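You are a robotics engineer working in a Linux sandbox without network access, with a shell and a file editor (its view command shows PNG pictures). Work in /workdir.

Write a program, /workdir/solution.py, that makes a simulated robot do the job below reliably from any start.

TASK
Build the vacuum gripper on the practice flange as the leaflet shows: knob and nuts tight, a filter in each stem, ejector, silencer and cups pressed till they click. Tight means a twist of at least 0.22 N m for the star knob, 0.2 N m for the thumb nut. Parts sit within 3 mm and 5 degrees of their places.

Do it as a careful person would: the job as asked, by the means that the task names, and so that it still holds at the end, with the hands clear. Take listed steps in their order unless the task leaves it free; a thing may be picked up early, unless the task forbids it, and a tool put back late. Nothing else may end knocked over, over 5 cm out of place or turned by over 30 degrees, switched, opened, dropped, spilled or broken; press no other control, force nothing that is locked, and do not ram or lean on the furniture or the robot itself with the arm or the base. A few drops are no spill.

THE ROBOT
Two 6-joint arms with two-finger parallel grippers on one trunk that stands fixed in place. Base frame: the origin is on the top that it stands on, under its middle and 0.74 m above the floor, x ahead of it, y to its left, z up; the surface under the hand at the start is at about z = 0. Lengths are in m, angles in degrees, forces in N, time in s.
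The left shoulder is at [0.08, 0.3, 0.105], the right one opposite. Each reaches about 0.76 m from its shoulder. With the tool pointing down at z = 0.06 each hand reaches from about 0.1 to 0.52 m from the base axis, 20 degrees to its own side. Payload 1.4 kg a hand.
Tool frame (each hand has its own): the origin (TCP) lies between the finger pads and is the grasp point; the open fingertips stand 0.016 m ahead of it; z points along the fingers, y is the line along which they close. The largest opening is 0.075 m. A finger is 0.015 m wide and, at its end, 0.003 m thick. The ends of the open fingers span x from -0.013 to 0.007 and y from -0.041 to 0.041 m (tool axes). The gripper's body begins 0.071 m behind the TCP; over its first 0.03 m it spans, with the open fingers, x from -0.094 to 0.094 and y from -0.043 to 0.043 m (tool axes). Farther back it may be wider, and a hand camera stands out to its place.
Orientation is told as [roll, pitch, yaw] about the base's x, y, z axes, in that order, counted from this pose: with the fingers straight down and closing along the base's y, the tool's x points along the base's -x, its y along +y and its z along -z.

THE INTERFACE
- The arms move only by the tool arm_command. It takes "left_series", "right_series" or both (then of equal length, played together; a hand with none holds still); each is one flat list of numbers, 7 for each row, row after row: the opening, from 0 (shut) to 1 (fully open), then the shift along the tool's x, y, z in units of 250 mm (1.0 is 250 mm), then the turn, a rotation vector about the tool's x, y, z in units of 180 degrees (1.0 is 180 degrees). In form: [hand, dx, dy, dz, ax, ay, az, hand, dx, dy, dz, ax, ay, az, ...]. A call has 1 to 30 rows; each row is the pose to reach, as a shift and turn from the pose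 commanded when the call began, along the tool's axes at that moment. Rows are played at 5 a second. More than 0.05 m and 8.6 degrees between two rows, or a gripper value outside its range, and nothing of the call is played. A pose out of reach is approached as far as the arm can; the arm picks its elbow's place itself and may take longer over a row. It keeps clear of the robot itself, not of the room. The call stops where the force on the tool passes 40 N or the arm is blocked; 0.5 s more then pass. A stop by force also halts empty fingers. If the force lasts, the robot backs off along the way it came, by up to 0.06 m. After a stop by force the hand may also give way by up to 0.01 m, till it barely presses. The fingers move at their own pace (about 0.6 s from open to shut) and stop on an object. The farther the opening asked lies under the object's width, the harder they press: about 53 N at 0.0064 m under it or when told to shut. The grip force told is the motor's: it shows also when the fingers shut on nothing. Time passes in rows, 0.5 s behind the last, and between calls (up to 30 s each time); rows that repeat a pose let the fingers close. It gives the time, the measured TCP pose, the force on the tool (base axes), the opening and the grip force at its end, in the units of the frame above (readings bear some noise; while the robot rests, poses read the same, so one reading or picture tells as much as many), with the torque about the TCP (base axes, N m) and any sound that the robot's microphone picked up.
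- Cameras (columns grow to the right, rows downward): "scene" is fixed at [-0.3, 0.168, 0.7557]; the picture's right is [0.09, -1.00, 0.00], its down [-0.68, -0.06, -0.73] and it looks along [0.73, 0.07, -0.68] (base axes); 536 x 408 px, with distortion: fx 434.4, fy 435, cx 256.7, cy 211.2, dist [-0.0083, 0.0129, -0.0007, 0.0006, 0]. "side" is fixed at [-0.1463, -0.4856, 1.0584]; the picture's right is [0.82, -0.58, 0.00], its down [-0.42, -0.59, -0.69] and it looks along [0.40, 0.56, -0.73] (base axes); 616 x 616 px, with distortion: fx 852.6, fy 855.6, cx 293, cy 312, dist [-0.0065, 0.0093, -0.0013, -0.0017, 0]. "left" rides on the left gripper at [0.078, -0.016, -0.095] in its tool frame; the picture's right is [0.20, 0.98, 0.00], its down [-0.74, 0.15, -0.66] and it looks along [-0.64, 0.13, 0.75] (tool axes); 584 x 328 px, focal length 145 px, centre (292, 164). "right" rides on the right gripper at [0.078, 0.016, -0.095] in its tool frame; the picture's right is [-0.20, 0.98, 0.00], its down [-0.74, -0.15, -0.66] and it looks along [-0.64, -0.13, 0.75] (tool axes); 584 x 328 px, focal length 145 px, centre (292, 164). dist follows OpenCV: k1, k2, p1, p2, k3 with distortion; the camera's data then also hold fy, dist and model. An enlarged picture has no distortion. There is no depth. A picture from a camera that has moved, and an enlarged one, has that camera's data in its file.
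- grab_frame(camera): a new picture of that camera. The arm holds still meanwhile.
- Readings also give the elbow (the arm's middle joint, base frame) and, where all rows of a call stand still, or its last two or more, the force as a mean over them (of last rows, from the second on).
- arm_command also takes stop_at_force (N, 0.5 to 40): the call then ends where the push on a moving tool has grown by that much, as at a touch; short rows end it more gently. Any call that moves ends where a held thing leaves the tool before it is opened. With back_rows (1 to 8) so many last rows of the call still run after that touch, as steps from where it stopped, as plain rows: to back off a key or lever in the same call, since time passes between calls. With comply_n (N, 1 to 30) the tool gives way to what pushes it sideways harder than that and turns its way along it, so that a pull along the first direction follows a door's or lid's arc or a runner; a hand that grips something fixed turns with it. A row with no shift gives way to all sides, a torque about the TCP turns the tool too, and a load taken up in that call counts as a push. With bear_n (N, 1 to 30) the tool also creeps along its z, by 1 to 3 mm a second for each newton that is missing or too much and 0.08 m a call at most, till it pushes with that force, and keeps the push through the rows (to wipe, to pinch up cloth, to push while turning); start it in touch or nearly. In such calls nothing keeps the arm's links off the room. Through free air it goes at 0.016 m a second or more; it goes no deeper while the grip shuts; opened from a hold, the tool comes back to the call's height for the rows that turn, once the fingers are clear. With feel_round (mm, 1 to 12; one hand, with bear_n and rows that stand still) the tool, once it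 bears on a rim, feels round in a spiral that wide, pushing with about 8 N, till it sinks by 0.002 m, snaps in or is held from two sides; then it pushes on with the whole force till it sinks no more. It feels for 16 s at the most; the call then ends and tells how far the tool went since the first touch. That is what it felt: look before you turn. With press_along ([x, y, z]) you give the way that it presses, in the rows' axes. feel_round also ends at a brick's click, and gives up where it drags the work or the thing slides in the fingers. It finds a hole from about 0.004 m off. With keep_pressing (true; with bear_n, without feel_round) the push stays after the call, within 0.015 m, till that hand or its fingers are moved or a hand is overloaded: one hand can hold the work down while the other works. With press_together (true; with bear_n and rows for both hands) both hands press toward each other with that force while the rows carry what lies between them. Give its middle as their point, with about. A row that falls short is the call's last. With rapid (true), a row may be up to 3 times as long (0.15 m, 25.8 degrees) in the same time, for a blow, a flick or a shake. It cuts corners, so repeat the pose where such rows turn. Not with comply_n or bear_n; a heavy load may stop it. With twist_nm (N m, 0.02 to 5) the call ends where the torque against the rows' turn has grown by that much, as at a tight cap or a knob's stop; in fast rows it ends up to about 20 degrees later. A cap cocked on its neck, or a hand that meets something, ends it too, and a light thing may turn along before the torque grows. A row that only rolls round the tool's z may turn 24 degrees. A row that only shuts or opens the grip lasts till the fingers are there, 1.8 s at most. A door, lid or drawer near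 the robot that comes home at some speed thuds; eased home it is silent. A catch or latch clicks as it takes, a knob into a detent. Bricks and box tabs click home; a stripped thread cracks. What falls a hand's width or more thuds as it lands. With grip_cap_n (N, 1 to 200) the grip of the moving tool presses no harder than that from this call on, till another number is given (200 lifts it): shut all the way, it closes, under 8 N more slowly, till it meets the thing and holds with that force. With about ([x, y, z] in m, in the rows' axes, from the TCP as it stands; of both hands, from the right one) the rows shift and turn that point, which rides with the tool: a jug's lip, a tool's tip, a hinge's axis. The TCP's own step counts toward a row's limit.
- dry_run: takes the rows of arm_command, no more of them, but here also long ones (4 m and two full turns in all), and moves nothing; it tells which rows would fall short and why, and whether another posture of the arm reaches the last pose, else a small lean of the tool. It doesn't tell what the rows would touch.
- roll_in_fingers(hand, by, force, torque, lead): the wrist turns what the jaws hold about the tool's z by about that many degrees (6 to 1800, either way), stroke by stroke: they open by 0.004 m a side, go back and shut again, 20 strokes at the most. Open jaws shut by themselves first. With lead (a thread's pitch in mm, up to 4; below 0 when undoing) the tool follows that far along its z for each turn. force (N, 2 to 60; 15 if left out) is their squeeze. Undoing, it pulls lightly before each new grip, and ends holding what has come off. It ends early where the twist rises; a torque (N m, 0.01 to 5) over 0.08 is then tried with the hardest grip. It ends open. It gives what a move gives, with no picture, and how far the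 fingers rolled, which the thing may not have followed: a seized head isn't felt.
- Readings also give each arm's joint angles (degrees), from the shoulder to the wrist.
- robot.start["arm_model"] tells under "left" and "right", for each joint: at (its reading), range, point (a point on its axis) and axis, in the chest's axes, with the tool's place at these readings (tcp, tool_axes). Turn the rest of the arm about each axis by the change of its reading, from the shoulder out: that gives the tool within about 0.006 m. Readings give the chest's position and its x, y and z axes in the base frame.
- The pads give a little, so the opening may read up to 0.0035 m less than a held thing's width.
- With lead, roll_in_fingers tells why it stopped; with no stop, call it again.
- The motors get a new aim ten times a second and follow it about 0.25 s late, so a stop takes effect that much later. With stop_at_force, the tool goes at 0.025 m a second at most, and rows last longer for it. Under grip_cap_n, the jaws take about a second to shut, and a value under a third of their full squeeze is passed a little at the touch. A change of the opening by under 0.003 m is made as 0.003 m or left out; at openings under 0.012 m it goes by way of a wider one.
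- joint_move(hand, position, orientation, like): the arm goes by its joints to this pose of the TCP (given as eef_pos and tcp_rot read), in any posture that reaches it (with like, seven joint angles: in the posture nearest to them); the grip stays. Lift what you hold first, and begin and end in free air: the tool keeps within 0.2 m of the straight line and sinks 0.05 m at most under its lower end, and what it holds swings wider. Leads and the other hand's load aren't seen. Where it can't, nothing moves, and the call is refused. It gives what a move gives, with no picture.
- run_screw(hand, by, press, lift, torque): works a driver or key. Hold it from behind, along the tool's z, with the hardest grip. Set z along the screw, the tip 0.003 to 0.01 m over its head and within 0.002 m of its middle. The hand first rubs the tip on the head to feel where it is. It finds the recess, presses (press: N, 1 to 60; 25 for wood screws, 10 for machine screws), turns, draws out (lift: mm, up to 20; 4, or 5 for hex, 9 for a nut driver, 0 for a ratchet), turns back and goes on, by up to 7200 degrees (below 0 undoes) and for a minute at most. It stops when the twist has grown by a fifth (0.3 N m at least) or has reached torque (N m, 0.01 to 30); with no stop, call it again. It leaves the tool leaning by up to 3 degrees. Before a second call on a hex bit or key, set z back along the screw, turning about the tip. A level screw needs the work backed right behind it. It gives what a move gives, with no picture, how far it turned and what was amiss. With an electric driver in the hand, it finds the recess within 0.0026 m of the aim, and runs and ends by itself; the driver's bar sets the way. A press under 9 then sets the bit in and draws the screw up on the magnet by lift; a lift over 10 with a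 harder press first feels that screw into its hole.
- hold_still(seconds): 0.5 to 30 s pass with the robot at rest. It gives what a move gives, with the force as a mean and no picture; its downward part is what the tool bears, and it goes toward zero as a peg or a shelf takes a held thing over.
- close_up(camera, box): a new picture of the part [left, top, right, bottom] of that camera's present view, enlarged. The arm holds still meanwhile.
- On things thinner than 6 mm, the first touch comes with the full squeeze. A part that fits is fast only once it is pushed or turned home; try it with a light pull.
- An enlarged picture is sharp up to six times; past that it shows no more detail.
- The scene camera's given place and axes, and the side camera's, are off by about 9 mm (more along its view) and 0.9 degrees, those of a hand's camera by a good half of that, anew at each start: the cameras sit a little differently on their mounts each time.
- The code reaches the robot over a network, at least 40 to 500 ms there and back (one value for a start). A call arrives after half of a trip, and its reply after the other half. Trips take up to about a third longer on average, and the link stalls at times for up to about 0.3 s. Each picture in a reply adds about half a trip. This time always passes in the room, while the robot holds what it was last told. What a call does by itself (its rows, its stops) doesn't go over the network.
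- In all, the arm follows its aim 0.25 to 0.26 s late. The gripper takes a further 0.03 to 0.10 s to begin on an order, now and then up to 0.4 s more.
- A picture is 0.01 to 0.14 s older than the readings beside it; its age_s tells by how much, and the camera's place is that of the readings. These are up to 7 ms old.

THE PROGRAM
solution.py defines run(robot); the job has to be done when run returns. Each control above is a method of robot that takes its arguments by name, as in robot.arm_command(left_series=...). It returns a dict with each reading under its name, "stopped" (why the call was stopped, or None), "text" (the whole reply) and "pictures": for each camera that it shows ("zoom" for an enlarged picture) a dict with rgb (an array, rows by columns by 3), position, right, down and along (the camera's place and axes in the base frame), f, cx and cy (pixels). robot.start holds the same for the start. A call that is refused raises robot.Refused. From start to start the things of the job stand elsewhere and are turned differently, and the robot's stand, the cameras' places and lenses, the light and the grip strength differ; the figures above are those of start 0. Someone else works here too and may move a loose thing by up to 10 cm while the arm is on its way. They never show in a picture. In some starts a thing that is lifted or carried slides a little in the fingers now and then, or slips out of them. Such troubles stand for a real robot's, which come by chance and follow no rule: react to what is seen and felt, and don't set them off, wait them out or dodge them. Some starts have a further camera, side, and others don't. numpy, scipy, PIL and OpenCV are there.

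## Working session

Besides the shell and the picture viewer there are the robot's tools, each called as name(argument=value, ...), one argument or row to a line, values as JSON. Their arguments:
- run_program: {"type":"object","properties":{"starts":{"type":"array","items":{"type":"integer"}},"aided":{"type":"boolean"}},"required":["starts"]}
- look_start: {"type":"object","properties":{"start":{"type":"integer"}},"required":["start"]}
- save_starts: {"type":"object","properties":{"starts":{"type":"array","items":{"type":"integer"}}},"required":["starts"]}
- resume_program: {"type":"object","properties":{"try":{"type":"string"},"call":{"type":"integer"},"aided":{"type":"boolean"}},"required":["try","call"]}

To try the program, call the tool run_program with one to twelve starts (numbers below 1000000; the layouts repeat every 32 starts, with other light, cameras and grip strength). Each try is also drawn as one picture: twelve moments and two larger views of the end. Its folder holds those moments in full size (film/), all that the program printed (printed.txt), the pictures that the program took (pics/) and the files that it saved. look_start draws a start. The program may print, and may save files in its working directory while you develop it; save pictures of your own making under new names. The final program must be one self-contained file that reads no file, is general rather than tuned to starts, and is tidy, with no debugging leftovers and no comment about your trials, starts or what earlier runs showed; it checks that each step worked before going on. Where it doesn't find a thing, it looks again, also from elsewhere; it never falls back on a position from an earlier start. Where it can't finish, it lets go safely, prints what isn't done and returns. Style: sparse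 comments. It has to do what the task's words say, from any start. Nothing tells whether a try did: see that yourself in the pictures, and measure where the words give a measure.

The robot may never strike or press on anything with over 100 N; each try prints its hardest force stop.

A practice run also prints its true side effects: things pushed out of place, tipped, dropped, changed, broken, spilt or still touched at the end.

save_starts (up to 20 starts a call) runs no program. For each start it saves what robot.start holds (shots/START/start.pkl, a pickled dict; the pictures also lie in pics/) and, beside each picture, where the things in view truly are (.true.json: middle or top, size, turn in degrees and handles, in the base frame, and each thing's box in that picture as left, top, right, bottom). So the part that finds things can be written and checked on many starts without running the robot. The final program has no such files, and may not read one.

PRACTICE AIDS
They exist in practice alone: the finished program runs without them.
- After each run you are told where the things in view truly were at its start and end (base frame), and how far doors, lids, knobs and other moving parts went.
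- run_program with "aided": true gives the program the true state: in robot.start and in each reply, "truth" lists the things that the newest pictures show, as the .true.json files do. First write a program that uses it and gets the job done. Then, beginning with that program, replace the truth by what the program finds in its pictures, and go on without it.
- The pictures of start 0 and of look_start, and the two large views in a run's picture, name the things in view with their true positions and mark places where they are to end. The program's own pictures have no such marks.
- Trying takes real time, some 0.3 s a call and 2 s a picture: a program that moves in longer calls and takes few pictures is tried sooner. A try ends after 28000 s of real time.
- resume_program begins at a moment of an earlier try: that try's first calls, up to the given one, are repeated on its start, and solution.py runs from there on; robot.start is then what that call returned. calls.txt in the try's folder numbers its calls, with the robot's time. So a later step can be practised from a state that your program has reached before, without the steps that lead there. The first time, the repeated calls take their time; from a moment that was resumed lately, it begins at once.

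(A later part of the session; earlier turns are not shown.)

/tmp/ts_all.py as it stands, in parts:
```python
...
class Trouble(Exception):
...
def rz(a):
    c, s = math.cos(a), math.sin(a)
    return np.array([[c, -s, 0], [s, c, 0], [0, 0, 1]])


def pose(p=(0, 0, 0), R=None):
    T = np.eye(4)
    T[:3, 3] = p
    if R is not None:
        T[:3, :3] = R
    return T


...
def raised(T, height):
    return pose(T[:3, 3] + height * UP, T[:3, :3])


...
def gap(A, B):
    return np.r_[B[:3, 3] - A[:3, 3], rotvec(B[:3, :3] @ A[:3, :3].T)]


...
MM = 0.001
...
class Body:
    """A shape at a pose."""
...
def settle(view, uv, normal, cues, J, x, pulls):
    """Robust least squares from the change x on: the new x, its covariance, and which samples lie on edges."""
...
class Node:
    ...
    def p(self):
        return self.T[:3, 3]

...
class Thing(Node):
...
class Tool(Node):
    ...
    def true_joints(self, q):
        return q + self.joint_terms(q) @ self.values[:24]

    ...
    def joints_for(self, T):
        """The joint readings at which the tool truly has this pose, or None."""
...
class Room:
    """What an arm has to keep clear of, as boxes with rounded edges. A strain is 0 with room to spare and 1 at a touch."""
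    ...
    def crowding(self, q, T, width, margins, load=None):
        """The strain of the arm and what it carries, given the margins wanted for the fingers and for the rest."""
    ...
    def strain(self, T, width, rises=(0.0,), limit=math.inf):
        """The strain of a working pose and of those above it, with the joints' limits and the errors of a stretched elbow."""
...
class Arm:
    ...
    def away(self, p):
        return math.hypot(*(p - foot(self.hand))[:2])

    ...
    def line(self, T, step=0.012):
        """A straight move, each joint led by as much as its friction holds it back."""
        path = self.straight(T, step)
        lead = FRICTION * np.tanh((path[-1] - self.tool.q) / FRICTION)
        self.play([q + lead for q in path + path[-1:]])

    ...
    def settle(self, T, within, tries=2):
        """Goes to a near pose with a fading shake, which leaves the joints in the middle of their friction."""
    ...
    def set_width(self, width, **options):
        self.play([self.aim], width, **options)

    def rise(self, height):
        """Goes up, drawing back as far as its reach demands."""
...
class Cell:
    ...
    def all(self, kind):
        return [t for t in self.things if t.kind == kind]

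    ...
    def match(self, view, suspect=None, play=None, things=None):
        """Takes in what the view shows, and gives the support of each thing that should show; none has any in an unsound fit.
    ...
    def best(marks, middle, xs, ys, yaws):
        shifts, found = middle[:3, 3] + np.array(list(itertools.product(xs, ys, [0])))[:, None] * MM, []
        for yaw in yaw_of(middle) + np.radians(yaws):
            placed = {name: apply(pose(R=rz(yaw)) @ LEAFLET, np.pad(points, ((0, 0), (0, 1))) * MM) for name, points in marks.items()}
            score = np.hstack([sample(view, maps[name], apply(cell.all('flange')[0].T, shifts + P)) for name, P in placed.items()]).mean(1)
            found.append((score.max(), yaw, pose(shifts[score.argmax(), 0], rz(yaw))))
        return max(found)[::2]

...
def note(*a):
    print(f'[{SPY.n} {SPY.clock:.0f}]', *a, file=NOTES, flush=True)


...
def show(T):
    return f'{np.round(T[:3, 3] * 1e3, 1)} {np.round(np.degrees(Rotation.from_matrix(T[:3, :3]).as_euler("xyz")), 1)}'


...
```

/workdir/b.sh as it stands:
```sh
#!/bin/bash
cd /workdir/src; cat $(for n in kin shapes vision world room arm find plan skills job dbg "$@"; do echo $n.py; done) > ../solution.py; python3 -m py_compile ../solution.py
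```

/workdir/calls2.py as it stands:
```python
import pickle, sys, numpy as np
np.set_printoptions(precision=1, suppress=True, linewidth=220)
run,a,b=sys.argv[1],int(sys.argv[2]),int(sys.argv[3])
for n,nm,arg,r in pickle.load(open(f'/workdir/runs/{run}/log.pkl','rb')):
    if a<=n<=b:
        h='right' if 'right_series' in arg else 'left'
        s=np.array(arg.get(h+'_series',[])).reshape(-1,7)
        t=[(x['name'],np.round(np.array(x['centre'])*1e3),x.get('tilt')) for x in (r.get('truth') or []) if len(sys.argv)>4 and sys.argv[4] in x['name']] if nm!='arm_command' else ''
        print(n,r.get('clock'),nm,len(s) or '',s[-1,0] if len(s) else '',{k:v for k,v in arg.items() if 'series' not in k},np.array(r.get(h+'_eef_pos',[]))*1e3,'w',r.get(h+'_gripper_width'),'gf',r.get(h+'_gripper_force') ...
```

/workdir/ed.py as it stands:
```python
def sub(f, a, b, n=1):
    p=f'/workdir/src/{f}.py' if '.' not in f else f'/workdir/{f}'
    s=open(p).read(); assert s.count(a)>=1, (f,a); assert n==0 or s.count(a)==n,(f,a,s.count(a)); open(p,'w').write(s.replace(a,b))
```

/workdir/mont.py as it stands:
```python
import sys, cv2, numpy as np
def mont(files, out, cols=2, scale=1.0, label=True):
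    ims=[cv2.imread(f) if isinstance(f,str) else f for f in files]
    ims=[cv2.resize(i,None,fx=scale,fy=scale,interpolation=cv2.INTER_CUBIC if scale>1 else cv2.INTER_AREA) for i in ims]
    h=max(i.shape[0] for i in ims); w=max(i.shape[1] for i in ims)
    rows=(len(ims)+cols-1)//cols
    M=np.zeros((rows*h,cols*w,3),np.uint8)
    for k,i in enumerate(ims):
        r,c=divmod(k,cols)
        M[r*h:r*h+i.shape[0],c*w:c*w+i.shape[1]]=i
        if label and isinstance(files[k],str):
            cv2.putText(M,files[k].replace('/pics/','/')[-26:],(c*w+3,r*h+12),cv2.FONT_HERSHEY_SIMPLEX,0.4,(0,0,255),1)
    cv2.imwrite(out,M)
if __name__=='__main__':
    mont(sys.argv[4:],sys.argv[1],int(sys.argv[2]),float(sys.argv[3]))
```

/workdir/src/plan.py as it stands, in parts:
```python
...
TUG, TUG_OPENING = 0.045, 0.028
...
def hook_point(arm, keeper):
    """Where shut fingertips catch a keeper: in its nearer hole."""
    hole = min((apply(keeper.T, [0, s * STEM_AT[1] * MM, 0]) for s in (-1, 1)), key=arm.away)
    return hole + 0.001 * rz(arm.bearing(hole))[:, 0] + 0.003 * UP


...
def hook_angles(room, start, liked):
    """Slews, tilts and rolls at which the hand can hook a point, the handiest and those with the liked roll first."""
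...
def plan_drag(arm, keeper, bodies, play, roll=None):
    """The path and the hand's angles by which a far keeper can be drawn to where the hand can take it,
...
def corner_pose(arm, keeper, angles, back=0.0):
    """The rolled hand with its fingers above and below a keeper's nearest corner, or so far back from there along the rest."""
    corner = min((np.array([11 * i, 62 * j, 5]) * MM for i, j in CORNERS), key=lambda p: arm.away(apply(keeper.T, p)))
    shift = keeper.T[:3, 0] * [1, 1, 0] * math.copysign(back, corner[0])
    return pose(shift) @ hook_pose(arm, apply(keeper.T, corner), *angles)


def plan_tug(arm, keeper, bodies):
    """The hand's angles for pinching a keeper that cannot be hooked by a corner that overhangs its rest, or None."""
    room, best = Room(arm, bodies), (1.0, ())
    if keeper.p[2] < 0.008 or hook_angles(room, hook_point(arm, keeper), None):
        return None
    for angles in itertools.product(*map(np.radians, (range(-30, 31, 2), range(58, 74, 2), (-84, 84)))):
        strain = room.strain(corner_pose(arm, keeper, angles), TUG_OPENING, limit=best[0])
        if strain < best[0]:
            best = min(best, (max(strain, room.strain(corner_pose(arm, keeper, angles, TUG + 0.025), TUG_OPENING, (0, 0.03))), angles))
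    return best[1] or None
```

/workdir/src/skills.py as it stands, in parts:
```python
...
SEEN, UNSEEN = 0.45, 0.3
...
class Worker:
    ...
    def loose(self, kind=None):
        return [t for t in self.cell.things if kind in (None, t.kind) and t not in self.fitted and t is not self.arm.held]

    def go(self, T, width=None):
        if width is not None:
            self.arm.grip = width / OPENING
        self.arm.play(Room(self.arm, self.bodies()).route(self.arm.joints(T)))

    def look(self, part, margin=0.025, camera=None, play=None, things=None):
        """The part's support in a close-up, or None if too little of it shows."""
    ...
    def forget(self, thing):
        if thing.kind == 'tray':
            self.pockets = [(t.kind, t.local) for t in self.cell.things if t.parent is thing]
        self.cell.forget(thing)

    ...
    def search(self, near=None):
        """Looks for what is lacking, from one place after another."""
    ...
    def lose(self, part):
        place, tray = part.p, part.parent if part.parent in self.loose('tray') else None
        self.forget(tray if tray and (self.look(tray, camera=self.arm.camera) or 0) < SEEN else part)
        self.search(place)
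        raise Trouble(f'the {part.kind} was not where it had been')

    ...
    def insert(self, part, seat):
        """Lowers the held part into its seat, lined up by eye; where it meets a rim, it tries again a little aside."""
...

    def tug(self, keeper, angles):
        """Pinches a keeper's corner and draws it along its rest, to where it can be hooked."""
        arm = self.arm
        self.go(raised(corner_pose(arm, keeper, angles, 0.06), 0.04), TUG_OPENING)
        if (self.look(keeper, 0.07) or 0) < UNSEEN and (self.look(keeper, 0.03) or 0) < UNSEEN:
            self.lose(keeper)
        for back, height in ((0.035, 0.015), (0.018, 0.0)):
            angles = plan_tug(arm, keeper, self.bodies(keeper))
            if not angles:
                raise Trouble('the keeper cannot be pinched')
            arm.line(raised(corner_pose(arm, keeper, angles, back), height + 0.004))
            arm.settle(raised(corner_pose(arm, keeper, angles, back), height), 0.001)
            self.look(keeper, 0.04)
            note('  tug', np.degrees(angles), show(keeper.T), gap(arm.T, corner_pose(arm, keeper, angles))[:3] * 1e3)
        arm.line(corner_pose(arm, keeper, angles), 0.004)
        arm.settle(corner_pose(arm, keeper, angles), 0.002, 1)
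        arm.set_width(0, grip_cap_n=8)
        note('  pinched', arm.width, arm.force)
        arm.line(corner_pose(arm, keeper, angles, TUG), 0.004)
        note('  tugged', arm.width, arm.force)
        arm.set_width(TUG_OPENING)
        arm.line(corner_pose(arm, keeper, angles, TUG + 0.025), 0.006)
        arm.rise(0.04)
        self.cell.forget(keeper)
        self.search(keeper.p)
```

```bash
cd /workdir; rm -f v/*.png; ls runs/059_start123/fits | tail -22 | tr '\n' ' '; python3 mont.py v/a.png 2 0.7 runs/059_start123/fits/0084_0.jpg runs/059_start123/fits/0088_0.jpg runs/059_start27/fits/0069_0.jpg runs/059_start27/fits/0071_0.jpg; python3 calls2.py 059_start123 82 92 | cut -c1-200
```

```text
0022_0.jpg 0024_0.jpg 0027_0.jpg 0032_0.jpg 0034_0.jpg 0039_0.jpg 0041_0.jpg 0045_0.jpg 0060_0.jpg 0061_0.jpg 0063_0.jpg 0065_0.jpg 0071_0.jpg 0073_0.jpg 0078_0.jpg 0080_0.jpg 0084_0.jpg 0088_0.jpg 0096_0.jpg 0097_0.jpg 0099_0.jpg 0100_0.jpg 82 129.1 arm_command 11 0.373333 {} [742.  296.7  57.8] w 0.0278 gf 0.2 [0.4, -0.6, -0.1]   
83 131.9 arm_command 11 0.373333 {} [741.9 297.   50.4] w 0.0278 gf 0.0 [0.2, 0.6, 0.2]   
84 None close_up   {'camera': 'left', 'box': [161, 78, 381, 202]} [] w None gf None None   []
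85 134.9 arm_command 3 0.373333 {} [756.1 282.9  42.3] w 0.0278 gf 0.0 [-1.7, -0.3, 0.6]   
86 137.8 arm_command 11 0.373333 {} [757.  282.1  38. ] w 0.0275 gf 0.2 [0.6, 0.6, -1.2]   
87 140.7 arm_command 11 0.373333 {} [754.5 284.4  37.2] w 0.0278 gf 0.1 [-0.7, 0.3, -0.1]   
88 None close_up   {'camera': 'left', 'box': [151, 86, 378, 214]} [] w None gf None None   []
89 142.2 arm_command 3 0.373333 {} [759.5 284.6  37.3] w 0.0278 gf 0.1 [-2.0, 0.0, -0.2]   
90 144.4 arm_command 1 0.0 {'grip_cap_n': 8} [762.3 284.3  44.1] w 0.0074 gf 20.4 [0.7, 0.4, 0.8]   
91 147.0 arm_command 13 0.0 {} [735.1 310.2  30.7] w 0.0 gf 35.1 [2.7, 1.0, -0.4]  stopped in row 10 (left hand): the held thing left the tool; 
92 148.1 arm_command 2 0.0 {} [734.9 309.4  29. ] w 0.0 gf 35.7 [-0.2, 0.1, -0.2]   
```

View /workdir/v/a.png

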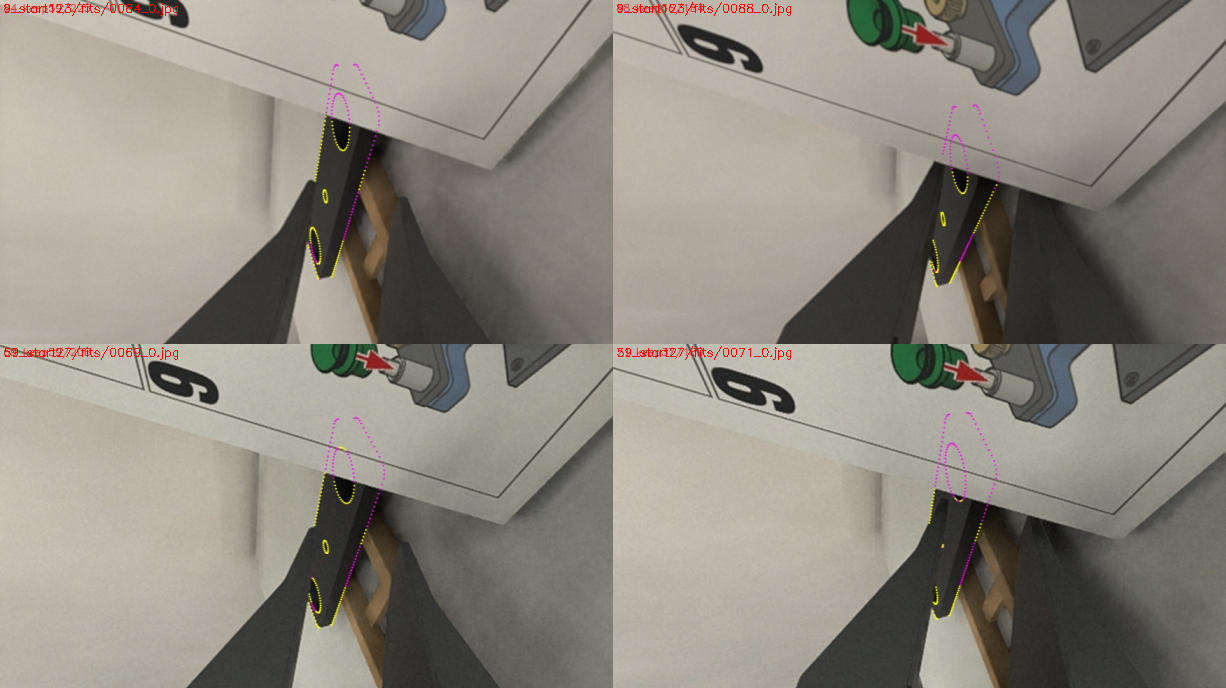

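```bash
cd /workdir; cat > /tmp/tg5.py <<'E'
import sys,time
sys.argv=['ts.py','059_start123','none']; exec(open('/workdir/ts.py').read())
b=g['restore']('059_start123',22); arm=b.arm
ks=b.loose('keeper'); k=max(ks,key=lambda t:arm.away(t.p))
bodies=[x for x in b.bodies(*ks) if x.kind!='frame']+[Body('keeper',pose([.318,.335,0],rz(np.radians(98))))]
for fr in ([],[Body('frame',pose([.4476,.5055,0],rz(np.radians(-152))))]):
  for x,y,a in ((815.7,324,149),(815.7,324,139),(820,315,139),(807,327,149),(807,327,130)):
    t=Thing('keeper',pose(np.array([x,y,11.5])*MM,rz(np.radians(a))))
    room=Room(arm,bodies+fr)
    h=hook_angles(room,hook_point(arm,t),None)
    w=plan_drag(arm,t,bodies+fr,0); tg=plan_tug(arm,t,bodies+fr)
    print(len(fr),x,y,a,'away %.3f'%arm.away(hook_point(arm,t)),len(h),w and np.degrees(w.angles),tg and np.degrees(tg))
E
python3 /tmp/tg5.py
```

```text
0 815.7 324 149 away 0.731 5 None None
0 815.7 324 139 away 0.724 13 None None
0 820 315 139 away 0.729 8 None None
0 807 327 149 away 0.722 13 None None
0 807 327 130 away 0.710 23 [ -9.   61.6 -60. ] None
1 815.7 324 149 away 0.731 5 None None
1 815.7 324 139 away 0.724 13 None None
1 820 315 139 away 0.729 8 None None
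1 807 327 149 away 0.722 13 None None
1 807 327 130 away 0.710 23 [ -9.   61.6 -60. ] None
```

```bash
cd /workdir; python3 - <<'E'
import sys; sys.path.insert(0,'/workdir')
from ed import sub
sub('plan','''    """The hand's angles for pinching a keeper that cannot be hooked by a corner that overhangs its rest, or None."""''','''    """The hand's angles for pinching a very far keeper by a corner that overhangs its rest, or None."""''')
sub('plan','''    if keeper.p[2] < 0.008 or hook_angles(room, hook_point(arm, keeper), None):''','''    if keeper.p[2] < 0.008 or arm.away(keeper.p) < 0.73:''')
s=open('src/skills.py').read()
i=s.index('    def tug(')
s=s[:i]+'''    def tug(self, keeper, angles):
        """Pinches a keeper's corner and draws it along its rest, to where it can be hooked."""
        arm = self.arm

        def corner(back, height=0.0):
            return raised(corner_pose(arm, keeper, angles, back), height)

        self.go(corner(0.06, 0.04), TUG_OPENING)
        if (self.look(keeper, 0.07) or 0) < UNSEEN and (self.look(keeper, 0.03) or 0) < UNSEEN:
            self.lose(keeper)
        angles = plan_tug(arm, keeper, self.bodies(keeper)) or angles
        arm.line(corner(0.035, 0.019))
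        arm.settle(corner(0.035, 0.015), 0.001)
        self.look(keeper, 0.04)
        arm.line(corner(0.02, 0.002), 0.005)
        self.look(keeper, 0.04)
        note('  tug', np.degrees(angles), show(keeper.T), gap(arm.T, corner(0))[:3] * 1e3)
        arm.line(corner(0), 0.004)
        note('  tug', gap(arm.T, corner(0))[:3] * 1e3)
        arm.set_width(0, grip_cap_n=8)
        note('  pinched', arm.width, arm.force)
        with contextlib.suppress(Trouble):
            arm.line(corner(TUG), 0.004)
        note('  tugged', arm.width, arm.force)
        arm.set_width(TUG_OPENING)
        arm.line(corner(TUG + 0.025, 0.004), 0.006)
        arm.rise(0.04)
        self.cell.forget(keeper)
        self.search(keeper.p)
'''
open('src/skills.py','w').write(s)
E
./b.sh y
```

```text
(no output)
```

run_program(
  starts=[123,91,155,187],
)

```text
start 123: the program ran to its end; ended at 222 s after 135 calls; force stops 0; side effects: none; picture: runs/060_start123/film.png
truly, at the start (base frame, m): gripper frame middle [0.516, 0.498, 0.02], turned -110.0 degrees; cup stem middle [0.41, 0.073, 0.029], turned -137.0 degrees; filter middle [0.375, 0.109, 0.016], turned -137.0 degrees; cup stem middle [0.375, 0.04, 0.029], turned -137.0 degrees; filter middle [0.34, 0.076, 0.016], turned -137.0 degrees; cup stem middle [0.34, 0.007, 0.029], turned -137.0 degrees; filter middle [0.305, 0.043, 0.016], turned -137.0 degrees; cup stem middle [0.305, -0.026, 0.029], turned -137.0 degrees; filter middle [0.27, 0.011, 0.016], turned -137.0 degrees; keeper plate middle [0.78, 0.349, 0.016], turned -41.0 degrees; keeper plate middle [0.834, 0.302, 0.016], turned -41.0 degrees; star knob middle [0.312, 0.222, 0.008], turned -125.0 degrees; suction cup middle [0.466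, 0.125, 0.018], turned -105.0 degrees; suction cup middle [0.293, 0.146, 0.018], turned -147.0 degrees; suction cup middle [0.247, 0.094, 0.018], turned -146.0 degrees; suction cup middle [0.189, 0.051, 0.018], turned -119.0 degrees
truly, at the end (base frame, m): gripper frame middle [0.442, 0.507, 0.02], turned -152.0 degrees; cup stem middle [0.41, 0.073, 0.029], turned -137.0 degrees; filter middle [0.375, 0.109, 0.016], turned -137.0 degrees; cup stem middle [0.375, 0.04, 0.029], turned -137.0 degrees; filter middle [0.34, 0.076, 0.016], turned -137.0 degrees; cup stem middle [0.34, 0.007, 0.029], turned -137.0 degrees; filter middle [0.305, 0.043, 0.016], turned -137.0 degrees; cup stem middle [0.305, -0.026, 0.029], turned -137.0 degrees; filter middle [0.27, 0.011, 0.016], turned -137.0 degrees; keeper plate middle [0.323, 0.338, 0.004], turned -83.0 degrees; keeper plate middle [0.236, 0.469, 0.004], turned -47.0 degrees; star knob middle [0.312, 0.222, 0.008], turned -125.0 degrees; suction cup middle [0.466, 0.125, 0.018], turned -105.0 degrees; suction cup middle [0.293, 0.146, 0.018], turned -147.0 degrees; suction cup middle [0.247, 0.094, 0.018], turned -146.0 degrees; suction cup middle [0.189, 0.051, 0.018], turned -119.0 degrees
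left out of reach: []
calls 135 real 180 cpu 46

start 91: the program ran to its end; ended at 201 s after 130 calls; force stops 0; side effects: none; picture: runs/060_start91/film.png
truly, at the start (base frame, m): gripper frame middle [0.516, 0.498, 0.02], turned -110.0 degrees; cup stem middle [0.41, 0.073, 0.029], turned -137.0 degrees; filter middle [0.375, 0.109, 0.016], turned -137.0 degrees; cup stem middle [0.375, 0.04, 0.029], turned -137.0 degrees; filter middle [0.34, 0.076, 0.016], turned -137.0 degrees; cup stem middle [0.34, 0.007, 0.029], turned -137.0 degrees; filter middle [0.305, 0.043, 0.016], turned -137.0 degrees; cup stem middle [0.305, -0.026, 0.029], turned -137.0 degrees; filter middle [0.27, 0.011, 0.016], turned -137.0 degrees; keeper plate middle [0.78, 0.349, 0.016], turned -41.0 degrees; keeper plate middle [0.834, 0.302, 0.016], turned -41.0 degrees; star knob middle [0.312, 0.222, 0.008], turned -125.0 degrees; suction cup middle [0.466, 0.125, 0.018], turned -105.0 degrees; suction cup middle [0.293, 0.146, 0.018], turned -147.0 degrees; suction cup middle [0.247, 0.094, 0.018], turned -146.0 degrees; suction cup middle [0.189, 0.051, 0.018], turned -119.0 degrees
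truly, at the end (base frame, m): gripper frame middle [0.443, 0.466, 0.02], turned -132.0 degrees; cup stem middle [0.41, 0.073, 0.029], turned -137.0 degrees; filter middle [0.375, 0.109, 0.016], turned -137.0 degrees; cup stem middle [0.375, 0.04, 0.029], turned -137.0 degrees; filter middle [0.34, 0.076, 0.016], turned -137.0 degrees; cup stem middle [0.34, 0.007, 0.029], turned -137.0 degrees; filter middle [0.305, 0.043, 0.016], turned -137.0 degrees; cup stem middle [0.305, -0.026, 0.029], turned -137.0 degrees; filter middle [0.27, 0.011, 0.016], turned -137.0 degrees; keeper plate middle [0.362, 0.509, 0.004], turned -56.0 degrees; keeper plate middle [0.301, 0.316, 0.004], turned -62.0 degrees; star knob middle [0.312, 0.222, 0.008], turned -125.0 degrees; suction cup middle [0.466, 0.125, 0.018], turned -105.0 degrees; suction cup middle [0.293, 0.146, 0.018], turned -147.0 degrees; suction cup middle [0.247, 0.094, 0.018], turned -146.0 degrees; suction cup middle [0.189, 0.051, 0.018], turned -119.0 degrees
left out of reach: []
calls 130 real 163 cpu 40

start 155: the program ran to its end; ended at 141 s after 91 calls; force stops 0; side effects: none; picture: runs/060_start155/film.png
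truly, at the start (base frame, m): gripper frame middle [0.516, 0.498, 0.02], turned -110.0 degrees; cup stem middle [0.41, 0.073, 0.029], turned -137.0 degrees; filter middle [0.375, 0.109, 0.016], turned -137.0 degrees; cup stem middle [0.375, 0.04, 0.029], turned -137.0 degrees; filter middle [0.34, 0.076, 0.016], turned -137.0 degrees; cup stem middle [0.34, 0.007, 0.029], turned -137.0 degrees; filter middle [0.305, 0.043, 0.016], turned -137.0 degrees; cup stem middle [0.305, -0.026, 0.029], turned -137.0 degrees; filter middle [0.27, 0.011, 0.016], turned -137.0 degrees; keeper plate middle [0.78, 0.349, 0.016], turned -41.0 degrees; keeper plate middle [0.834, 0.302, 0.016], turned -41.0 degrees; star knob middle [0.312, 0.222, 0.008], turned -125.0 degrees; suction cup middle [0.466, 0.125, 0.018], turned -105.0 degrees; suction cup middle [0.293, 0.146, 0.018], turned -147.0 degrees; suction cup middle [0.247, 0.094, 0.018], turned -146.0 degrees; suction cup middle [0.189, 0.051, 0.018], turned -119.0 degrees
truly, at the end (base frame, m): gripper frame middle [0.422, 0.528, 0.02], turned -148.0 degrees; cup stem middle [0.41, 0.073, 0.029], turned -137.0 degrees; filter middle [0.375, 0.109, 0.016], turned -137.0 degrees; cup stem middle [0.375, 0.04, 0.029], turned -137.0 degrees; filter middle [0.34, 0.076, 0.016], turned -137.0 degrees; cup stem middle [0.34, 0.007, 0.029], turned -137.0 degrees; filter middle [0.305, 0.043, 0.016], turned -137.0 degrees; cup stem middle [0.305, -0.026, 0.029], turned -137.0 degrees; filter middle [0.27, 0.011, 0.016], turned -137.0 degrees; keeper plate middle [0.321, 0.339, 0.004], turned -82.0 degrees; keeper plate middle [0.834, 0.302, 0.016], turned -41.0 degrees; star knob middle [0.312, 0.222, 0.008], turned -125.0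 degrees; suction cup middle [0.466, 0.125, 0.018], turned -105.0 degrees; suction cup middle [0.293, 0.146, 0.018], turned -147.0 degrees; suction cup middle [0.247, 0.094, 0.018], turned -146.0 degrees; suction cup middle [0.189, 0.051, 0.018], turned -119.0 degrees
left out of reach: [('keeper', '[837.6 304.6  11.7] [  0.1  -0.6 138.8]')]
calls 91 real 143 cpu 44

start 187: the program ran to its end; ended at 240 s after 151 calls; force stops 0; side effects: none; picture: runs/060_start187/film.png
truly, at the start (base frame, m): gripper frame middle [0.516, 0.498, 0.02], turned -110.0 degrees; cup stem middle [0.41, 0.073, 0.029], turned -137.0 degrees; filter middle [0.375, 0.109, 0.016], turned -137.0 degrees; cup stem middle [0.375, 0.04, 0.029], turned -137.0 degrees; filter middle [0.34, 0.076, 0.016], turned -137.0 degrees; cup stem middle [0.34, 0.007, 0.029], turned -137.0 degrees; filter middle [0.305, 0.043, 0.016], turned -137.0 degrees; cup stem middle [0.305, -0.026, 0.029], turned -137.0 degrees; filter middle [0.27, 0.011, 0.016], turned -137.0 degrees; keeper plate middle [0.78, 0.349, 0.016], turned -41.0 degrees; keeper plate middle [0.834, 0.302, 0.016], turned -41.0 degrees; star knob middle [0.312, 0.222, 0.008], turned -125.0 degrees; suction cup middle [0.466, 0.125, 0.018], turned -105.0 degrees; suction cup middle [0.293, 0.146, 0.018], turned -147.0 degrees; suction cup middle [0.247, 0.094, 0.018], turned -146.0 degrees; suction cup middle [0.189, 0.051, 0.018], turned -119.0 degrees
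truly, at the end (base frame, m): gripper frame middle [0.443, 0.506, 0.02], turned -152.0 degrees; cup stem middle [0.41, 0.073, 0.029], turned -137.0 degrees; filter middle [0.375, 0.109, 0.016], turned -137.0 degrees; cup stem middle [0.375, 0.04, 0.029], turned -137.0 degrees; filter middle [0.34, 0.076, 0.016], turned -137.0 degrees; cup stem middle [0.34, 0.007, 0.029], turned -137.0 degrees; filter middle [0.305, 0.043, 0.016], turned -137.0 degrees; cup stem middle [0.305, -0.026, 0.029], turned -137.0 degrees; filter middle [0.27, 0.011, 0.016], turned -137.0 degrees; keeper plate middle [0.321, 0.338, 0.004], turned -82.0 degrees; keeper plate middle [0.233, 0.466, 0.004], turned -46.0 degrees; star knob middle [0.312, 0.222, 0.008], turned -125.0 degrees; suction cup middle [0.466, 0.125, 0.018], turned -105.0 degrees; suction cup middle [0.293, 0.146, 0.018], turned -147.0 degrees; suction cup middle [0.247, 0.094, 0.018], turned -146.0 degrees; suction cup middle [0.189, 0.051, 0.018], turned -119.0 degrees
left out of reach: []
calls 151 real 200 cpu 53
```

```bash
cd /workdir; grep -h "tug\|pinched\|leaflet\|TROUBLE" runs/060_start*/notes.txt | cut -c1-150; cat > /tmp/tg6.py <<'E'
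import sys,time
sys.argv=['ts.py','060_start155','none']; exec(open('/workdir/ts.py').read())
import glob
ck=int(glob.glob('/workdir/runs/060_start155/ck_*')[0].split('_')[-1][:-4])
b=g['restore']('060_start155',ck); arm=b.arm
ks=b.loose('keeper'); k=max(ks,key=lambda t:arm.away(t.p)); print(show(k.T),[show(T) for T in b.cell.leaflets], show(b.fitted[0].T))
k.local=pose([.8376,.3046,.0117],rz(np.radians(138.8)))
bodies=[x for x in b.bodies(*ks) if x.kind!='frame']
room=Room(arm,bodies)
for roll in (-76,-84):
  for tilt in range(62,74,2):
    out=[]
    for s in range(-26,-11,2):
      T=corner_pose(arm,k,np.radians([s,tilt,roll])); q=arm.tool.joints_for(T)
      if q is None: out.append('    --     '); continue
      out.append('%4.2f/%3.0f/%2.0f'%(min(9.99,room.crowding(q,T,0.028,(0.008,0.018))),np.degrees(q[2]),np.degrees(arm.tool.true_joints(q)-q)[2]))
    print(roll,tilt,' '.join(out))
E
python3 /tmp/tg6.py; grep -n "def find_leaflet" -A32 src/find.py
```

```text
[9 10] leaflet left 0.56 [ 60. 236.   0.] [0. 0. 1.]
[14 10] leaflet side 0.74 [ 54. 244.   0.] [ 0.   0.  -2.5]
[85 139]   tug [-20.  68. -84.] [837.7 300.5  11.6] [  0.1  -0.7 138.7] [ 14.09 -11.97  -3.79]
[86 141]   tug [-0.79  0.84 -1.95]
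[87 143]   pinched 0.0077 [1.6 0.3 1.1]
[88 147]   tugged 0.0077 [ 1.4 -0.5  1. ]
[9 10] leaflet left 0.47 [ 60. 236.   0.] [0. 0. 2.]
[13 10] leaflet side 0.25 [ 62. 246.   0.] [ 0.  0. -3.]
[20 10] leaflet scene 0.39 [ 62. 246.   0.] [ 0.  0. -2.]
[27 22] leaflet left 0.24 [ 64. 240.   0.] [ 0.  0. -4.]
[28 22] leaflet side 0.25 [ 64. 246.   0.] [ 0.  0. -3.]
[29 22] leaflet scene 0.06 [-60. 220.   0.] [  0.   0. -12.]
[35 32] leaflet left 0.06 [-140.  238.    0.] [ 0.  0. -2.]
[72 100] leaflet left 0.37 [ 60. 246.   0.] [ 0.   0.  -2.5]
[11 10] leaflet left 0.51 [ 60. 242.   0.] [0. 0. 2.]
[15 10] leaflet side 0.83 [ 58. 246.   0.] [ 0.   0.  -2.5]
[86 134]   tug [-20.  68. -84.] [835.2 307.9  12.7] [  0.    0.  139.1] [ 15.71 -12.08  -5.43]
[87 136]   tug [ 0.18  1.12 -2.66]
[88 138]   pinched 0.0076 [-0.8 -1.4  0.1]
[89 141]   tugged 0.0077 [ 0.8 -0.1  0.1]
[9 9] leaflet left 0.56 [ 60. 240.   0.] [ 0.  0. -5.]
[14 9] leaflet side 0.49 [ 64. 248.   0.] [ 0.   0.  -2.5]
[41 50] leaflet left 0.42 [ 58. 244.   0.] [ 0.   0.  -3.5]
[66 98]   tug [-20.  66. -84.] [834.2 298.1  11.5] [  0.1  -0.5 138.5] [ 14.55 -12.39  -5.14]
[67 100]   tug [ 0.11  0.33 -0.67]
[68 102]   pinched 0.0076 [ 3.7  0.8 -0.1]
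[69 105]   tugged 0.0078 [ 1.  -0.7  0.5]
[74 112] leaflet left 0.45 [ 58. 244.   0.] [ 0.   0.  -3.5]
[112 176] leaflet left 0.39 [ 60. 246.   0.] [ 0.   0.  -2.5]
[839.9 305.7  11.1] [ -0.1  -0.5 139.2] ['[ 60. 236.   0.] [0. 0. 2.]'] [490.4 297.2  -0. ] [  -0.1   -0.  -134.8]
-76 62     --          --          --          --          --          --          --      2.13/ 41/-12
-76 64     --          --          --          --          --      1.78/ 38/-14 1.97/ 43/-12 2.16/ 46/-11
-76 66     --          --          --          --      1.62/ 38/-14 1.81/ 43/-12 2.00/ 47/-10 2.19/ 50/-10
-76 68     --          --          --      1.48/ 38/-14 1.66/ 43/-12 1.85/ 47/-10 2.03/ 50/-10 2.23/ 53/-9
-76 70     --          --          --      1.52/ 43/-12 1.70/ 47/-11 1.89/ 50/-10 2.08/ 53/-9 2.27/ 55/-8
-76 72     --          --      1.39/ 41/-13 1.57/ 46/-11 1.75/ 50/-10 1.94/ 53/-9 2.13/ 55/-9 2.32/ 58/-8
-84 62     --          --          --          --          --          --      1.89/ 40/-13 2.07/ 44/-11
-84 64     --          --          --          --          --      1.71/ 41/-13 1.89/ 45/-11 2.08/ 48/-10
-84 66     --          --          --          --      1.54/ 41/-13 1.72/ 45/-11 1.90/ 49/-10 2.09/ 52/-9
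-84 68     --          --          --      1.38/ 40/-13 1.55/ 45/-11 1.74/ 49/-10 1.92/ 52/-9 2.11/ 54/-9
-84 70     --          --      1.22/ 39/-14 1.40/ 44/-11 1.58/ 48/-10 1.76/ 51/-9 1.95/ 54/-9 2.14/ 57/-8
-84 72     --          --      1.25/ 42/-12 1.43/ 47/-11 1.61/ 50/-10 1.79/ 53/-9 1.98/ 56/-8 2.17/ 58/-8
129:def find_leaflet(cell, view):
130-    """How well the leaflet's print fits the view, and its pose in the flange's frame: first by its colours, then by its rules."""
131-    free = ~(view.blocked | view.outlines([p for hand in cell.hands() for p in hand.pieces()]))
132-    level = view.image.mean(2)
133-    maps = {colour: (colour_map(view, colour) + 1) / 2 for colour in PRINT}
134-    maps['rule'] = np.clip((cv2.morphologyEx(level, cv2.MORPH_CLOSE, np.ones((5, 5))) - level) / 0.06, 0, 1) * (level > 0.5)
135-    maps = {name: cv2.GaussianBlur(image * free, (0, 0), 1) for name, image in maps.items()}
136-
137-    def best(marks, middle, xs, ys, yaws):
138-        shifts, found = middle[:3, 3] + np.array(list(itertools.product(xs, ys, [0])))[:, None] * MM, []
139-        for yaw in yaw_of(middle) + np.radians(yaws):
140-            placed = {name: apply(pose(R=rz(yaw)) @ LEAFLET, np.pad(points, ((0, 0), (0, 1))) * MM) for name, points in marks.items()}
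141-            score = np.hstack([sample(view, maps[name], apply(cell.all('flange')[0].T, shifts + P)) for name, P in placed.items()]).mean(1)
142-            found.append((score.max(), yaw, pose(shifts[score.argmax(), 0], rz(yaw))))
143-        return max(found)[::2]
144-
145-    fit, rough = best(PRINT, pose([0, 0.27, 0]), range(-120, 140, 4), range(-70, 70, 4), range(-8, 9))
146-    return fit, best(dict(PRINT, rule=RULES), rough, range(-20, 21, 2), range(-20, 21, 2), np.arange(-6, 6, 0.5))[1]
147-
148-
149-# Round kinds, which may topple: their colour, the leans (degrees) at which they come to rest, the lean from which they
150-# safely drop into such a pose, and the heights (mm) at which they can be pinched.
151-Rests = collections.namedtuple('Rests', 'colour leans slack waists')
152-RESTS = {'stem': Rests('pale', (0, 95, 180), 7, (25, 11, 35)), 'filter': Rests('pale', (0, 90), 12, (14, 20, 6)),
153-         'silencer': Rests('yellow', (0, 90, 180), 3, (19, 27, 7)), 'ejector': Rests('red', (0, 90, 180), 3, (19, 27, 7)),
154-         'knob': Rests('dark', (0, 90, 180, 50), 12, (12,)), 'nut': Rests('yellow', (0, 90, 180, 56), 12, (12,)),
155-         'cup': Rests('green', (0, 90, 180), 15, (20,))}
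156-
157-
158-def resting(kind, R, p, floor):
159-    """The pose of a part that rests, turned by R, on a floor with its middle over p."""
160-    body = Body(kind, pose(R=R))
161-    return pose([*(p - body.middle())[:2], floor - body.floor()], R)
```

```bash
cd /workdir; python3 - <<'E'
import re,glob,numpy as np,collections
by=collections.defaultdict(list)
for f in sorted(glob.glob('runs/05[2-9]*/notes.txt')+glob.glob('runs/06*/notes.txt')):
    st=int(re.search(r'start(\d+)',f).group(1)); L=[]
    for l in open(f):
        m=re.match(r'\[(\d+) \d+\] leaflet (\w+) ([\d.]+) \[(.*?)\] \[(.*?)\]',l)
        if m: L.append((int(m[1]),m[2],float(m[3]),*[float(x) for x in m[4].split()[:2]],float(m[5].split()[2])))
    if L: by[st%32].append((f[5:-10],L))
def corner(e): return np.array([[e[3]+s*214*np.cos(np.radians(e[5])),e[4]+s*214*np.sin(np.radians(e[5]))] for s in(-1,1)])
rows=[];errs=collections.defaultdict(list)
for lay,rs in sorted(by.items()):
    good=[e for _,L in rs for e in L if e[2]>0.33 and e[1]!='left' and e[1]!='right'] or [e for _,L in rs for e in L if e[2]>0.33]
    ref=np.median([corner(e) for e in good],0)
    for n,L in rs:
        er=lambda e: np.abs(corner(e)-ref).max()
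        ok=[e for e in L if e[2]>0.33]
        if not ok: print(n,'none'); continue
        rows.append((er(max(ok,key=lambda e:e[2])),er(ok[-1])))
        for e in ok: errs[(e[1] if e[1] in('side','scene') else 'hand', e[0]<13)].append(er(e))
rows=np.array(rows); print(len(rows)); print('best',np.percentile(rows[:,0],[50,80,90,100]),'newest',np.percentile(rows[:,1],[50,80,90,100]))
for k,v in errs.items(): print(k,len(v),np.percentile(v,[50,80,90,100]).round())
E
```

```text
44
best [ 2.          5.70717327  8.93840902 24.80304119] newest [ 2.          4.77632237  7.21931507 48.26243428]
('hand', True) 39 [ 8. 15. 21. 25.]
('side', False) 32 [ 2.  5.  8. 10.]
('scene', False) 13 [2. 4. 6. 6.]
('hand', False) 33 [ 4. 10. 15. 48.]
('side', True) 1 [0. 0. 0. 0.]
```

```bash
cd /workdir; python3 - <<'E'
import sys; sys.path.insert(0,'/workdir')
from ed import sub
sub('skills','''            if fit > self.leaflet_fit:
                self.leaflet_fit, cell.leaflets = fit, [T]''','''            trust = fit * (1 if camera in cell.fixed else 0.5)
            if fit > 0.33 and trust > self.leaflet_fit:
                self.leaflet_fit, cell.leaflets = trust, [T]''')
sub('skills',"cell.all('flange'), 0.33, False","cell.all('flange'), 0.0, False")
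sub('job','''        raise Trouble(f'no {seat.kind} can be brought to its place')''','''        raise Trouble(f'no {seat.kind} can be brought to its place')''')
E
./b.sh y
```

```text
(no output)
```

run_program(
  starts=[155,219],
)

```text
start 155: the program ran to its end; ended at 174 s after 109 calls; force stops 0; side effects: none; picture: runs/061_start155/film.png
truly, at the start (base frame, m): gripper frame middle [0.516, 0.498, 0.02], turned -110.0 degrees; cup stem middle [0.41, 0.073, 0.029], turned -137.0 degrees; filter middle [0.375, 0.109, 0.016], turned -137.0 degrees; cup stem middle [0.375, 0.04, 0.029], turned -137.0 degrees; filter middle [0.34, 0.076, 0.016], turned -137.0 degrees; cup stem middle [0.34, 0.007, 0.029], turned -137.0 degrees; filter middle [0.305, 0.043, 0.016], turned -137.0 degrees; cup stem middle [0.305, -0.026, 0.029], turned -137.0 degrees; filter middle [0.27, 0.011, 0.016], turned -137.0 degrees; keeper plate middle [0.78, 0.349, 0.016], turned -41.0 degrees; keeper plate middle [0.834, 0.302, 0.016], turned -41.0 degrees; star knob middle [0.312, 0.222, 0.008], turned -125.0 degrees; suction cup middle [0.466, 0.125, 0.018], turned -105.0 degrees; suction cup middle [0.293, 0.146, 0.018], turned -147.0 degrees; suction cup middle [0.247, 0.094, 0.018], turned -146.0 degrees; suction cup middle [0.189, 0.051, 0.018], turned -119.0 degrees
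truly, at the end (base frame, m): gripper frame middle [0.422, 0.528, 0.02], turned -148.0 degrees; cup stem middle [0.41, 0.073, 0.029], turned -137.0 degrees; filter middle [0.375, 0.109, 0.016], turned -137.0 degrees; cup stem middle [0.375, 0.04, 0.029], turned -137.0 degrees; filter middle [0.34, 0.076, 0.016], turned -137.0 degrees; cup stem middle [0.34, 0.007, 0.029], turned -137.0 degrees; filter middle [0.305, 0.043, 0.016], turned -137.0 degrees; cup stem middle [0.305, -0.026, 0.029], turned -137.0 degrees; filter middle [0.27, 0.011, 0.016], turned -137.0 degrees; keeper plate middle [0.32, 0.338, 0.004], turned -81.0 degrees; keeper plate middle [0.837, 0.3, 0.016], turned -35.0 degrees; star knob middle [0.312, 0.222, 0.008], turned -125.0 degrees; suction cup middle [0.466, 0.125, 0.018], turned -105.0 degrees; suction cup middle [0.293, 0.146, 0.018], turned -147.0 degrees; suction cup middle [0.247, 0.094, 0.018], turned -146.0 degrees; suction cup middle [0.189, 0.051, 0.018], turned -119.0 degrees
left out of reach: [('keeper', '[844.5 302.4   9.5] [ -0.3  -0.1 146.1]')]
calls 109 real 156 cpu 45

start 219: the program ran to its end; ended at 216 s after 136 calls; force stops 0; side effects: none; picture: runs/061_start219/film.png
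truly, at the start (base frame, m): gripper frame middle [0.516, 0.498, 0.02], turned -110.0 degrees; cup stem middle [0.41, 0.073, 0.029], turned -137.0 degrees; filter middle [0.375, 0.109, 0.016], turned -137.0 degrees; cup stem middle [0.375, 0.04, 0.029], turned -137.0 degrees; filter middle [0.34, 0.076, 0.016], turned -137.0 degrees; cup stem middle [0.34, 0.007, 0.029], turned -137.0 degrees; filter middle [0.305, 0.043, 0.016], turned -137.0 degrees; cup stem middle [0.305, -0.026, 0.029], turned -137.0 degrees; filter middle [0.27, 0.011, 0.016], turned -137.0 degrees; keeper plate middle [0.78, 0.349, 0.016], turned -41.0 degrees; keeper plate middle [0.834, 0.302, 0.016], turned -41.0 degrees; star knob middle [0.312, 0.222, 0.008], turned -125.0 degrees; suction cup middle [0.466, 0.125, 0.018], turned -105.0 degrees; suction cup middle [0.293, 0.146, 0.018], turned -147.0 degrees; suction cup middle [0.247, 0.094, 0.018], turned -146.0 degrees; suction cup middle [0.189, 0.051, 0.018], turned -119.0 degrees
truly, at the end (base frame, m): gripper frame middle [0.444, 0.507, 0.02], turned -152.0 degrees; cup stem middle [0.41, 0.073, 0.029], turned -137.0 degrees; filter middle [0.375, 0.109, 0.016], turned -137.0 degrees; cup stem middle [0.375, 0.04, 0.029], turned -137.0 degrees; filter middle [0.34, 0.076, 0.016], turned -137.0 degrees; cup stem middle [0.34, 0.007, 0.029], turned -137.0 degrees; filter middle [0.305, 0.043, 0.016], turned -137.0 degrees; cup stem middle [0.305, -0.026, 0.029], turned -137.0 degrees; filter middle [0.27, 0.011, 0.016], turned -137.0 degrees; keeper plate middle [0.32, 0.339, 0.004], turned -82.0 degrees; keeper plate middle [0.236, 0.469, 0.004], turned -46.0 degrees; star knob middle [0.312, 0.222, 0.008], turned -125.0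 degrees; suction cup middle [0.466, 0.125, 0.018], turned -105.0 degrees; suction cup middle [0.293, 0.146, 0.018], turned -147.0 degrees; suction cup middle [0.247, 0.094, 0.018], turned -146.0 degrees; suction cup middle [0.189, 0.051, 0.018], turned -119.0 degrees
left out of reach: []
calls 136 real 173 cpu 40
```

```bash
cd /workdir; grep -h "tug\|pinched\|TROUBLE" runs/061_start219/notes.txt | cut -c1-150; grep -v "candidate\|route\|stroke \|guess\|patch\|slid\|  at \|drawn" runs/061_start155/notes.txt | cut -c1-150 | tail -28; rm -f v/*.png; ls runs/061_start155/fits | tail -9 | tr '\n' ' '
```

```text
[84 128]   tug [-20.  66. -84.] [836.2 300.7  11.5] [  0.2  -0.4 138.5] [ 15.86 -11.36  -4.8 ]
[85 130]   tug [ 1.22  1.94 -0.75]
[86 132]   pinched 0.0075 [2.2 0.2 1.1]
[87 136]   tugged 0.0075 [1.6 0.6 1. ]
[60 75]    look left keep84/149 keep55/211 x2 3 
[75 101]    look left flan100/20 fram91/12 keep64/250 x2 1 
[75 101] leaflet left 0.39 [ 58. 244.   0.] [ 0.  0. -4.]
[76 101]    look left keep94/250 x2 6 
[76 101] found keeper left [646.3 301.2   0.3] [  0.1   0.2 113.1]
[76 101] set aside keeper [646.3 301.2   0.3] [  0.1   0.2 113.1] -> [318.6 338.9   0. ] [ 0.   0.  98.5] 0.24
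[78 104]    look left flan86/43 keep41/186 keep89/254 x2 1 
[80 106]    look left keep33/133 keep88/233 x2 1 
[81 108] take keeper [-0.73 -0.16  0.34] [ 0.7 -0.5 -0.6]
[82 109] took keeper 0.0326 [ 3.6 -0.  16.2] [-143.1    0.    90. ]
[85 112]    look left keep38/213 keep82/206 x2 1 
[85 112] lifted [ 3.2  0.1 16.7] [-143.1   -0.2   90. ] [-2.5  0.  -1.6]
[87 116]    look left flan60/305 fram74/500 cup68/173 knob88/109 tray84/33 stem73/15 keep80/205 x2 1 
[92 123]    look left flan69/397 fram77/500 cup78/65 knob90/50 keep25/39 keep88/242 x2 2 
[94 138]    loosened keeper 0.69 -> 0.70
[94 138]    look left keep68/250 x2 5 
[97 144]    loosened keeper 0.57 -> 0.55
[97 144]    look left keep57/199 x2 2 
[99 146]    loosened keeper 0.39 -> 0.39
[99 146]    look left keep39/191 x2 4 UNSOUND
[99 146]   tug [-20.  68. -84.] [837.4 304.6  12.2] [  0.1  -0.5 138.6] [ 15.68 -10.3   -3.32]
[100 149]   tug [ 1.58  1.95 -2.41]
[101 151]   pinched 0.0 [0.  0.9 0.1]
[102 154]   tugged 0.0 [ 2.2  1.  -0.7]
[107 162]    look left flan100/33 fram90/21 x2 1 
[107 162] leaflet left 0.42 [ 60. 246.   0.] [ 0.  0. -2.]
[108 162]    look left keep66/250 x2 2 
[108 162] found keeper left [844.5 302.4   9.5] [ -0.3  -0.1 146.1]
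0080_0.jpg 0085_0.jpg 0087_0.jpg 0092_0.jpg 0094_0.jpg 0097_0.jpg 0099_0.jpg 0107_0.jpg 0108_0.jpg 
```

```bash
cd /workdir; python3 mont.py v/a.png 2 0.7 runs/061_start155/fits/0094_0.jpg runs/061_start155/fits/0097_0.jpg runs/061_start155/fits/0099_0.jpg runs/061_start155/fits/0108_0.jpg; python3 calls2.py 061_start155 95 104 | cut -c1-140
```

```text
95 141.4 arm_command 4 0.373333 {} [742.2 296.2  57.1] w 0.0277 gf 0.1 [-1.0, -0.7, 1.4]   
96 144.2 arm_command 11 0.373333 {} [740.3 296.7  50.7] w 0.0277 gf 0.1 [3.4, 0.4, -0.5]   
97 None close_up   {'camera': 'left', 'box': [156, 75, 389, 205]} [] w None gf None None   []
98 146.3 arm_command 5 0.373333 {} [751.4 282.7  41.2] w 0.0277 gf 0.0 [-0.8, -0.1, -0.5]   
99 None close_up   {'camera': 'left', 'box': [150, 86, 386, 218]} [] w None gf None None   []
100 148.6 arm_command 6 0.373333 {} [767.4 270.4  40.8] w 0.0277 gf 0.1 [-1.6, -0.4, 0.2]   
101 150.7 arm_command 1 0.0 {'grip_cap_n': 8} [768.4 270.2  40.9] w 0.0 gf 43.3 [0.0, 0.9, 0.1]   
102 153.9 arm_command 13 0.0 {} [732.6 303.1  35.1] w 0.0 gf 43.5 [2.2, 1.0, -0.7]   
103 155.0 arm_command 1 0.373333 {} [733.1 302.1  37.8] w 0.0281 gf 0.1 [0.8, -0.6, 0.1]   
104 156.7 arm_command 5 0.373333 {} [713.8 318.6  38. ] w 0.0281 gf 0.1 [0.5, 0.2, 0.1]   
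```

View /workdir/v/a.png

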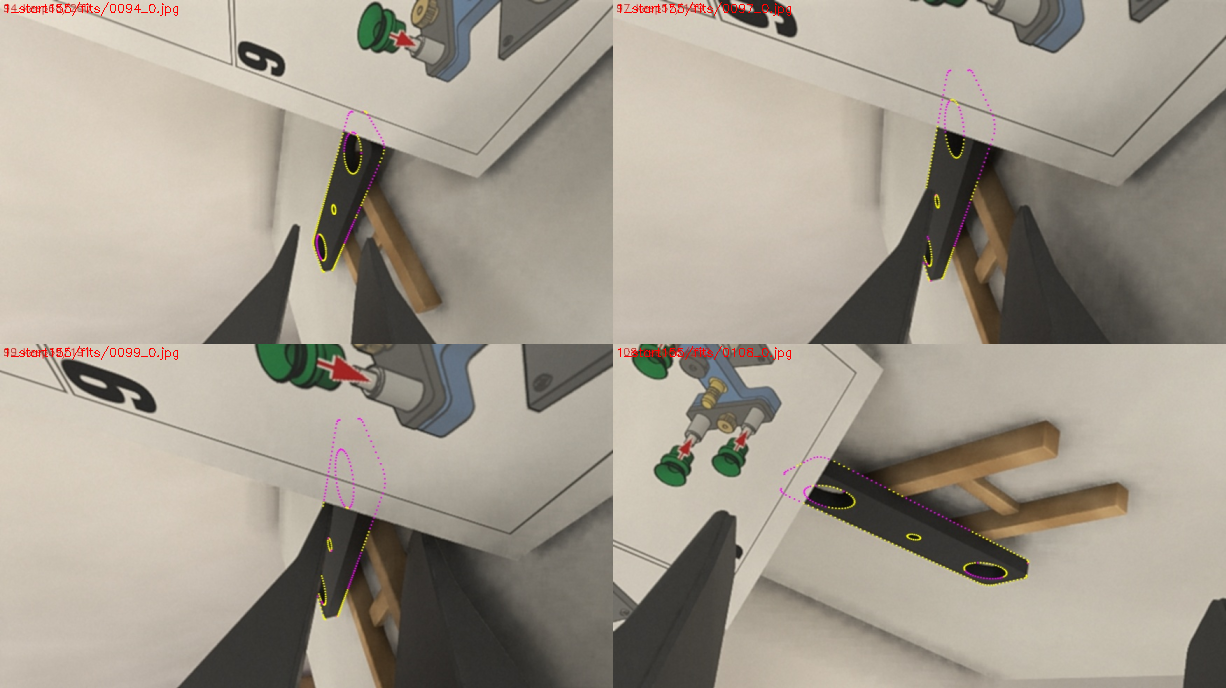

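```bash
cd /workdir; python3 - <<'E'
import sys; sys.path.insert(0,'/workdir')
from ed import sub
sub('plan','np.array([11 * i, 62 * j, 5])','np.array([11 * i, 62 * j, 3])')
sub('plan','def plan_tug(arm, keeper, bodies):','def plan_tug(arm, keeper, bodies, short=0.0):')
sub('plan','room, best = Room(arm, bodies), (1.0, ())','room, best = Room(arm, bodies), (1.2, ())')
sub('plan','strain = room.strain(corner_pose(arm, keeper, angles), TUG_OPENING, limit=best[0])','strain = room.strain(corner_pose(arm, keeper, angles, short), TUG_OPENING, limit=best[0])')
sub('job','angles = plan_tug(self.arm, keeper, self.bodies(keeper))','angles = plan_tug(self.arm, keeper, self.bodies(keeper), 0.01)')
sub('skills','''        angles = plan_tug(arm, keeper, self.bodies(keeper)) or angles
        arm.line(corner(0.035, 0.019))
        arm.settle(corner(0.035, 0.015), 0.001)
        self.look(keeper, 0.04)
        arm.line(corner(0.02, 0.002), 0.005)''','''        arm.line(corner(0.035, 0.021))
        arm.settle(corner(0.035, 0.017), 0.001)
        self.look(keeper, 0.04)
        angles = plan_tug(arm, keeper, self.bodies(keeper))
        if not angles:
            raise Trouble('the keeper cannot be pinched')
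        arm.line(corner(0.02, 0.002), 0.005)''')
E
./b.sh y
```

```text
(no output)
```

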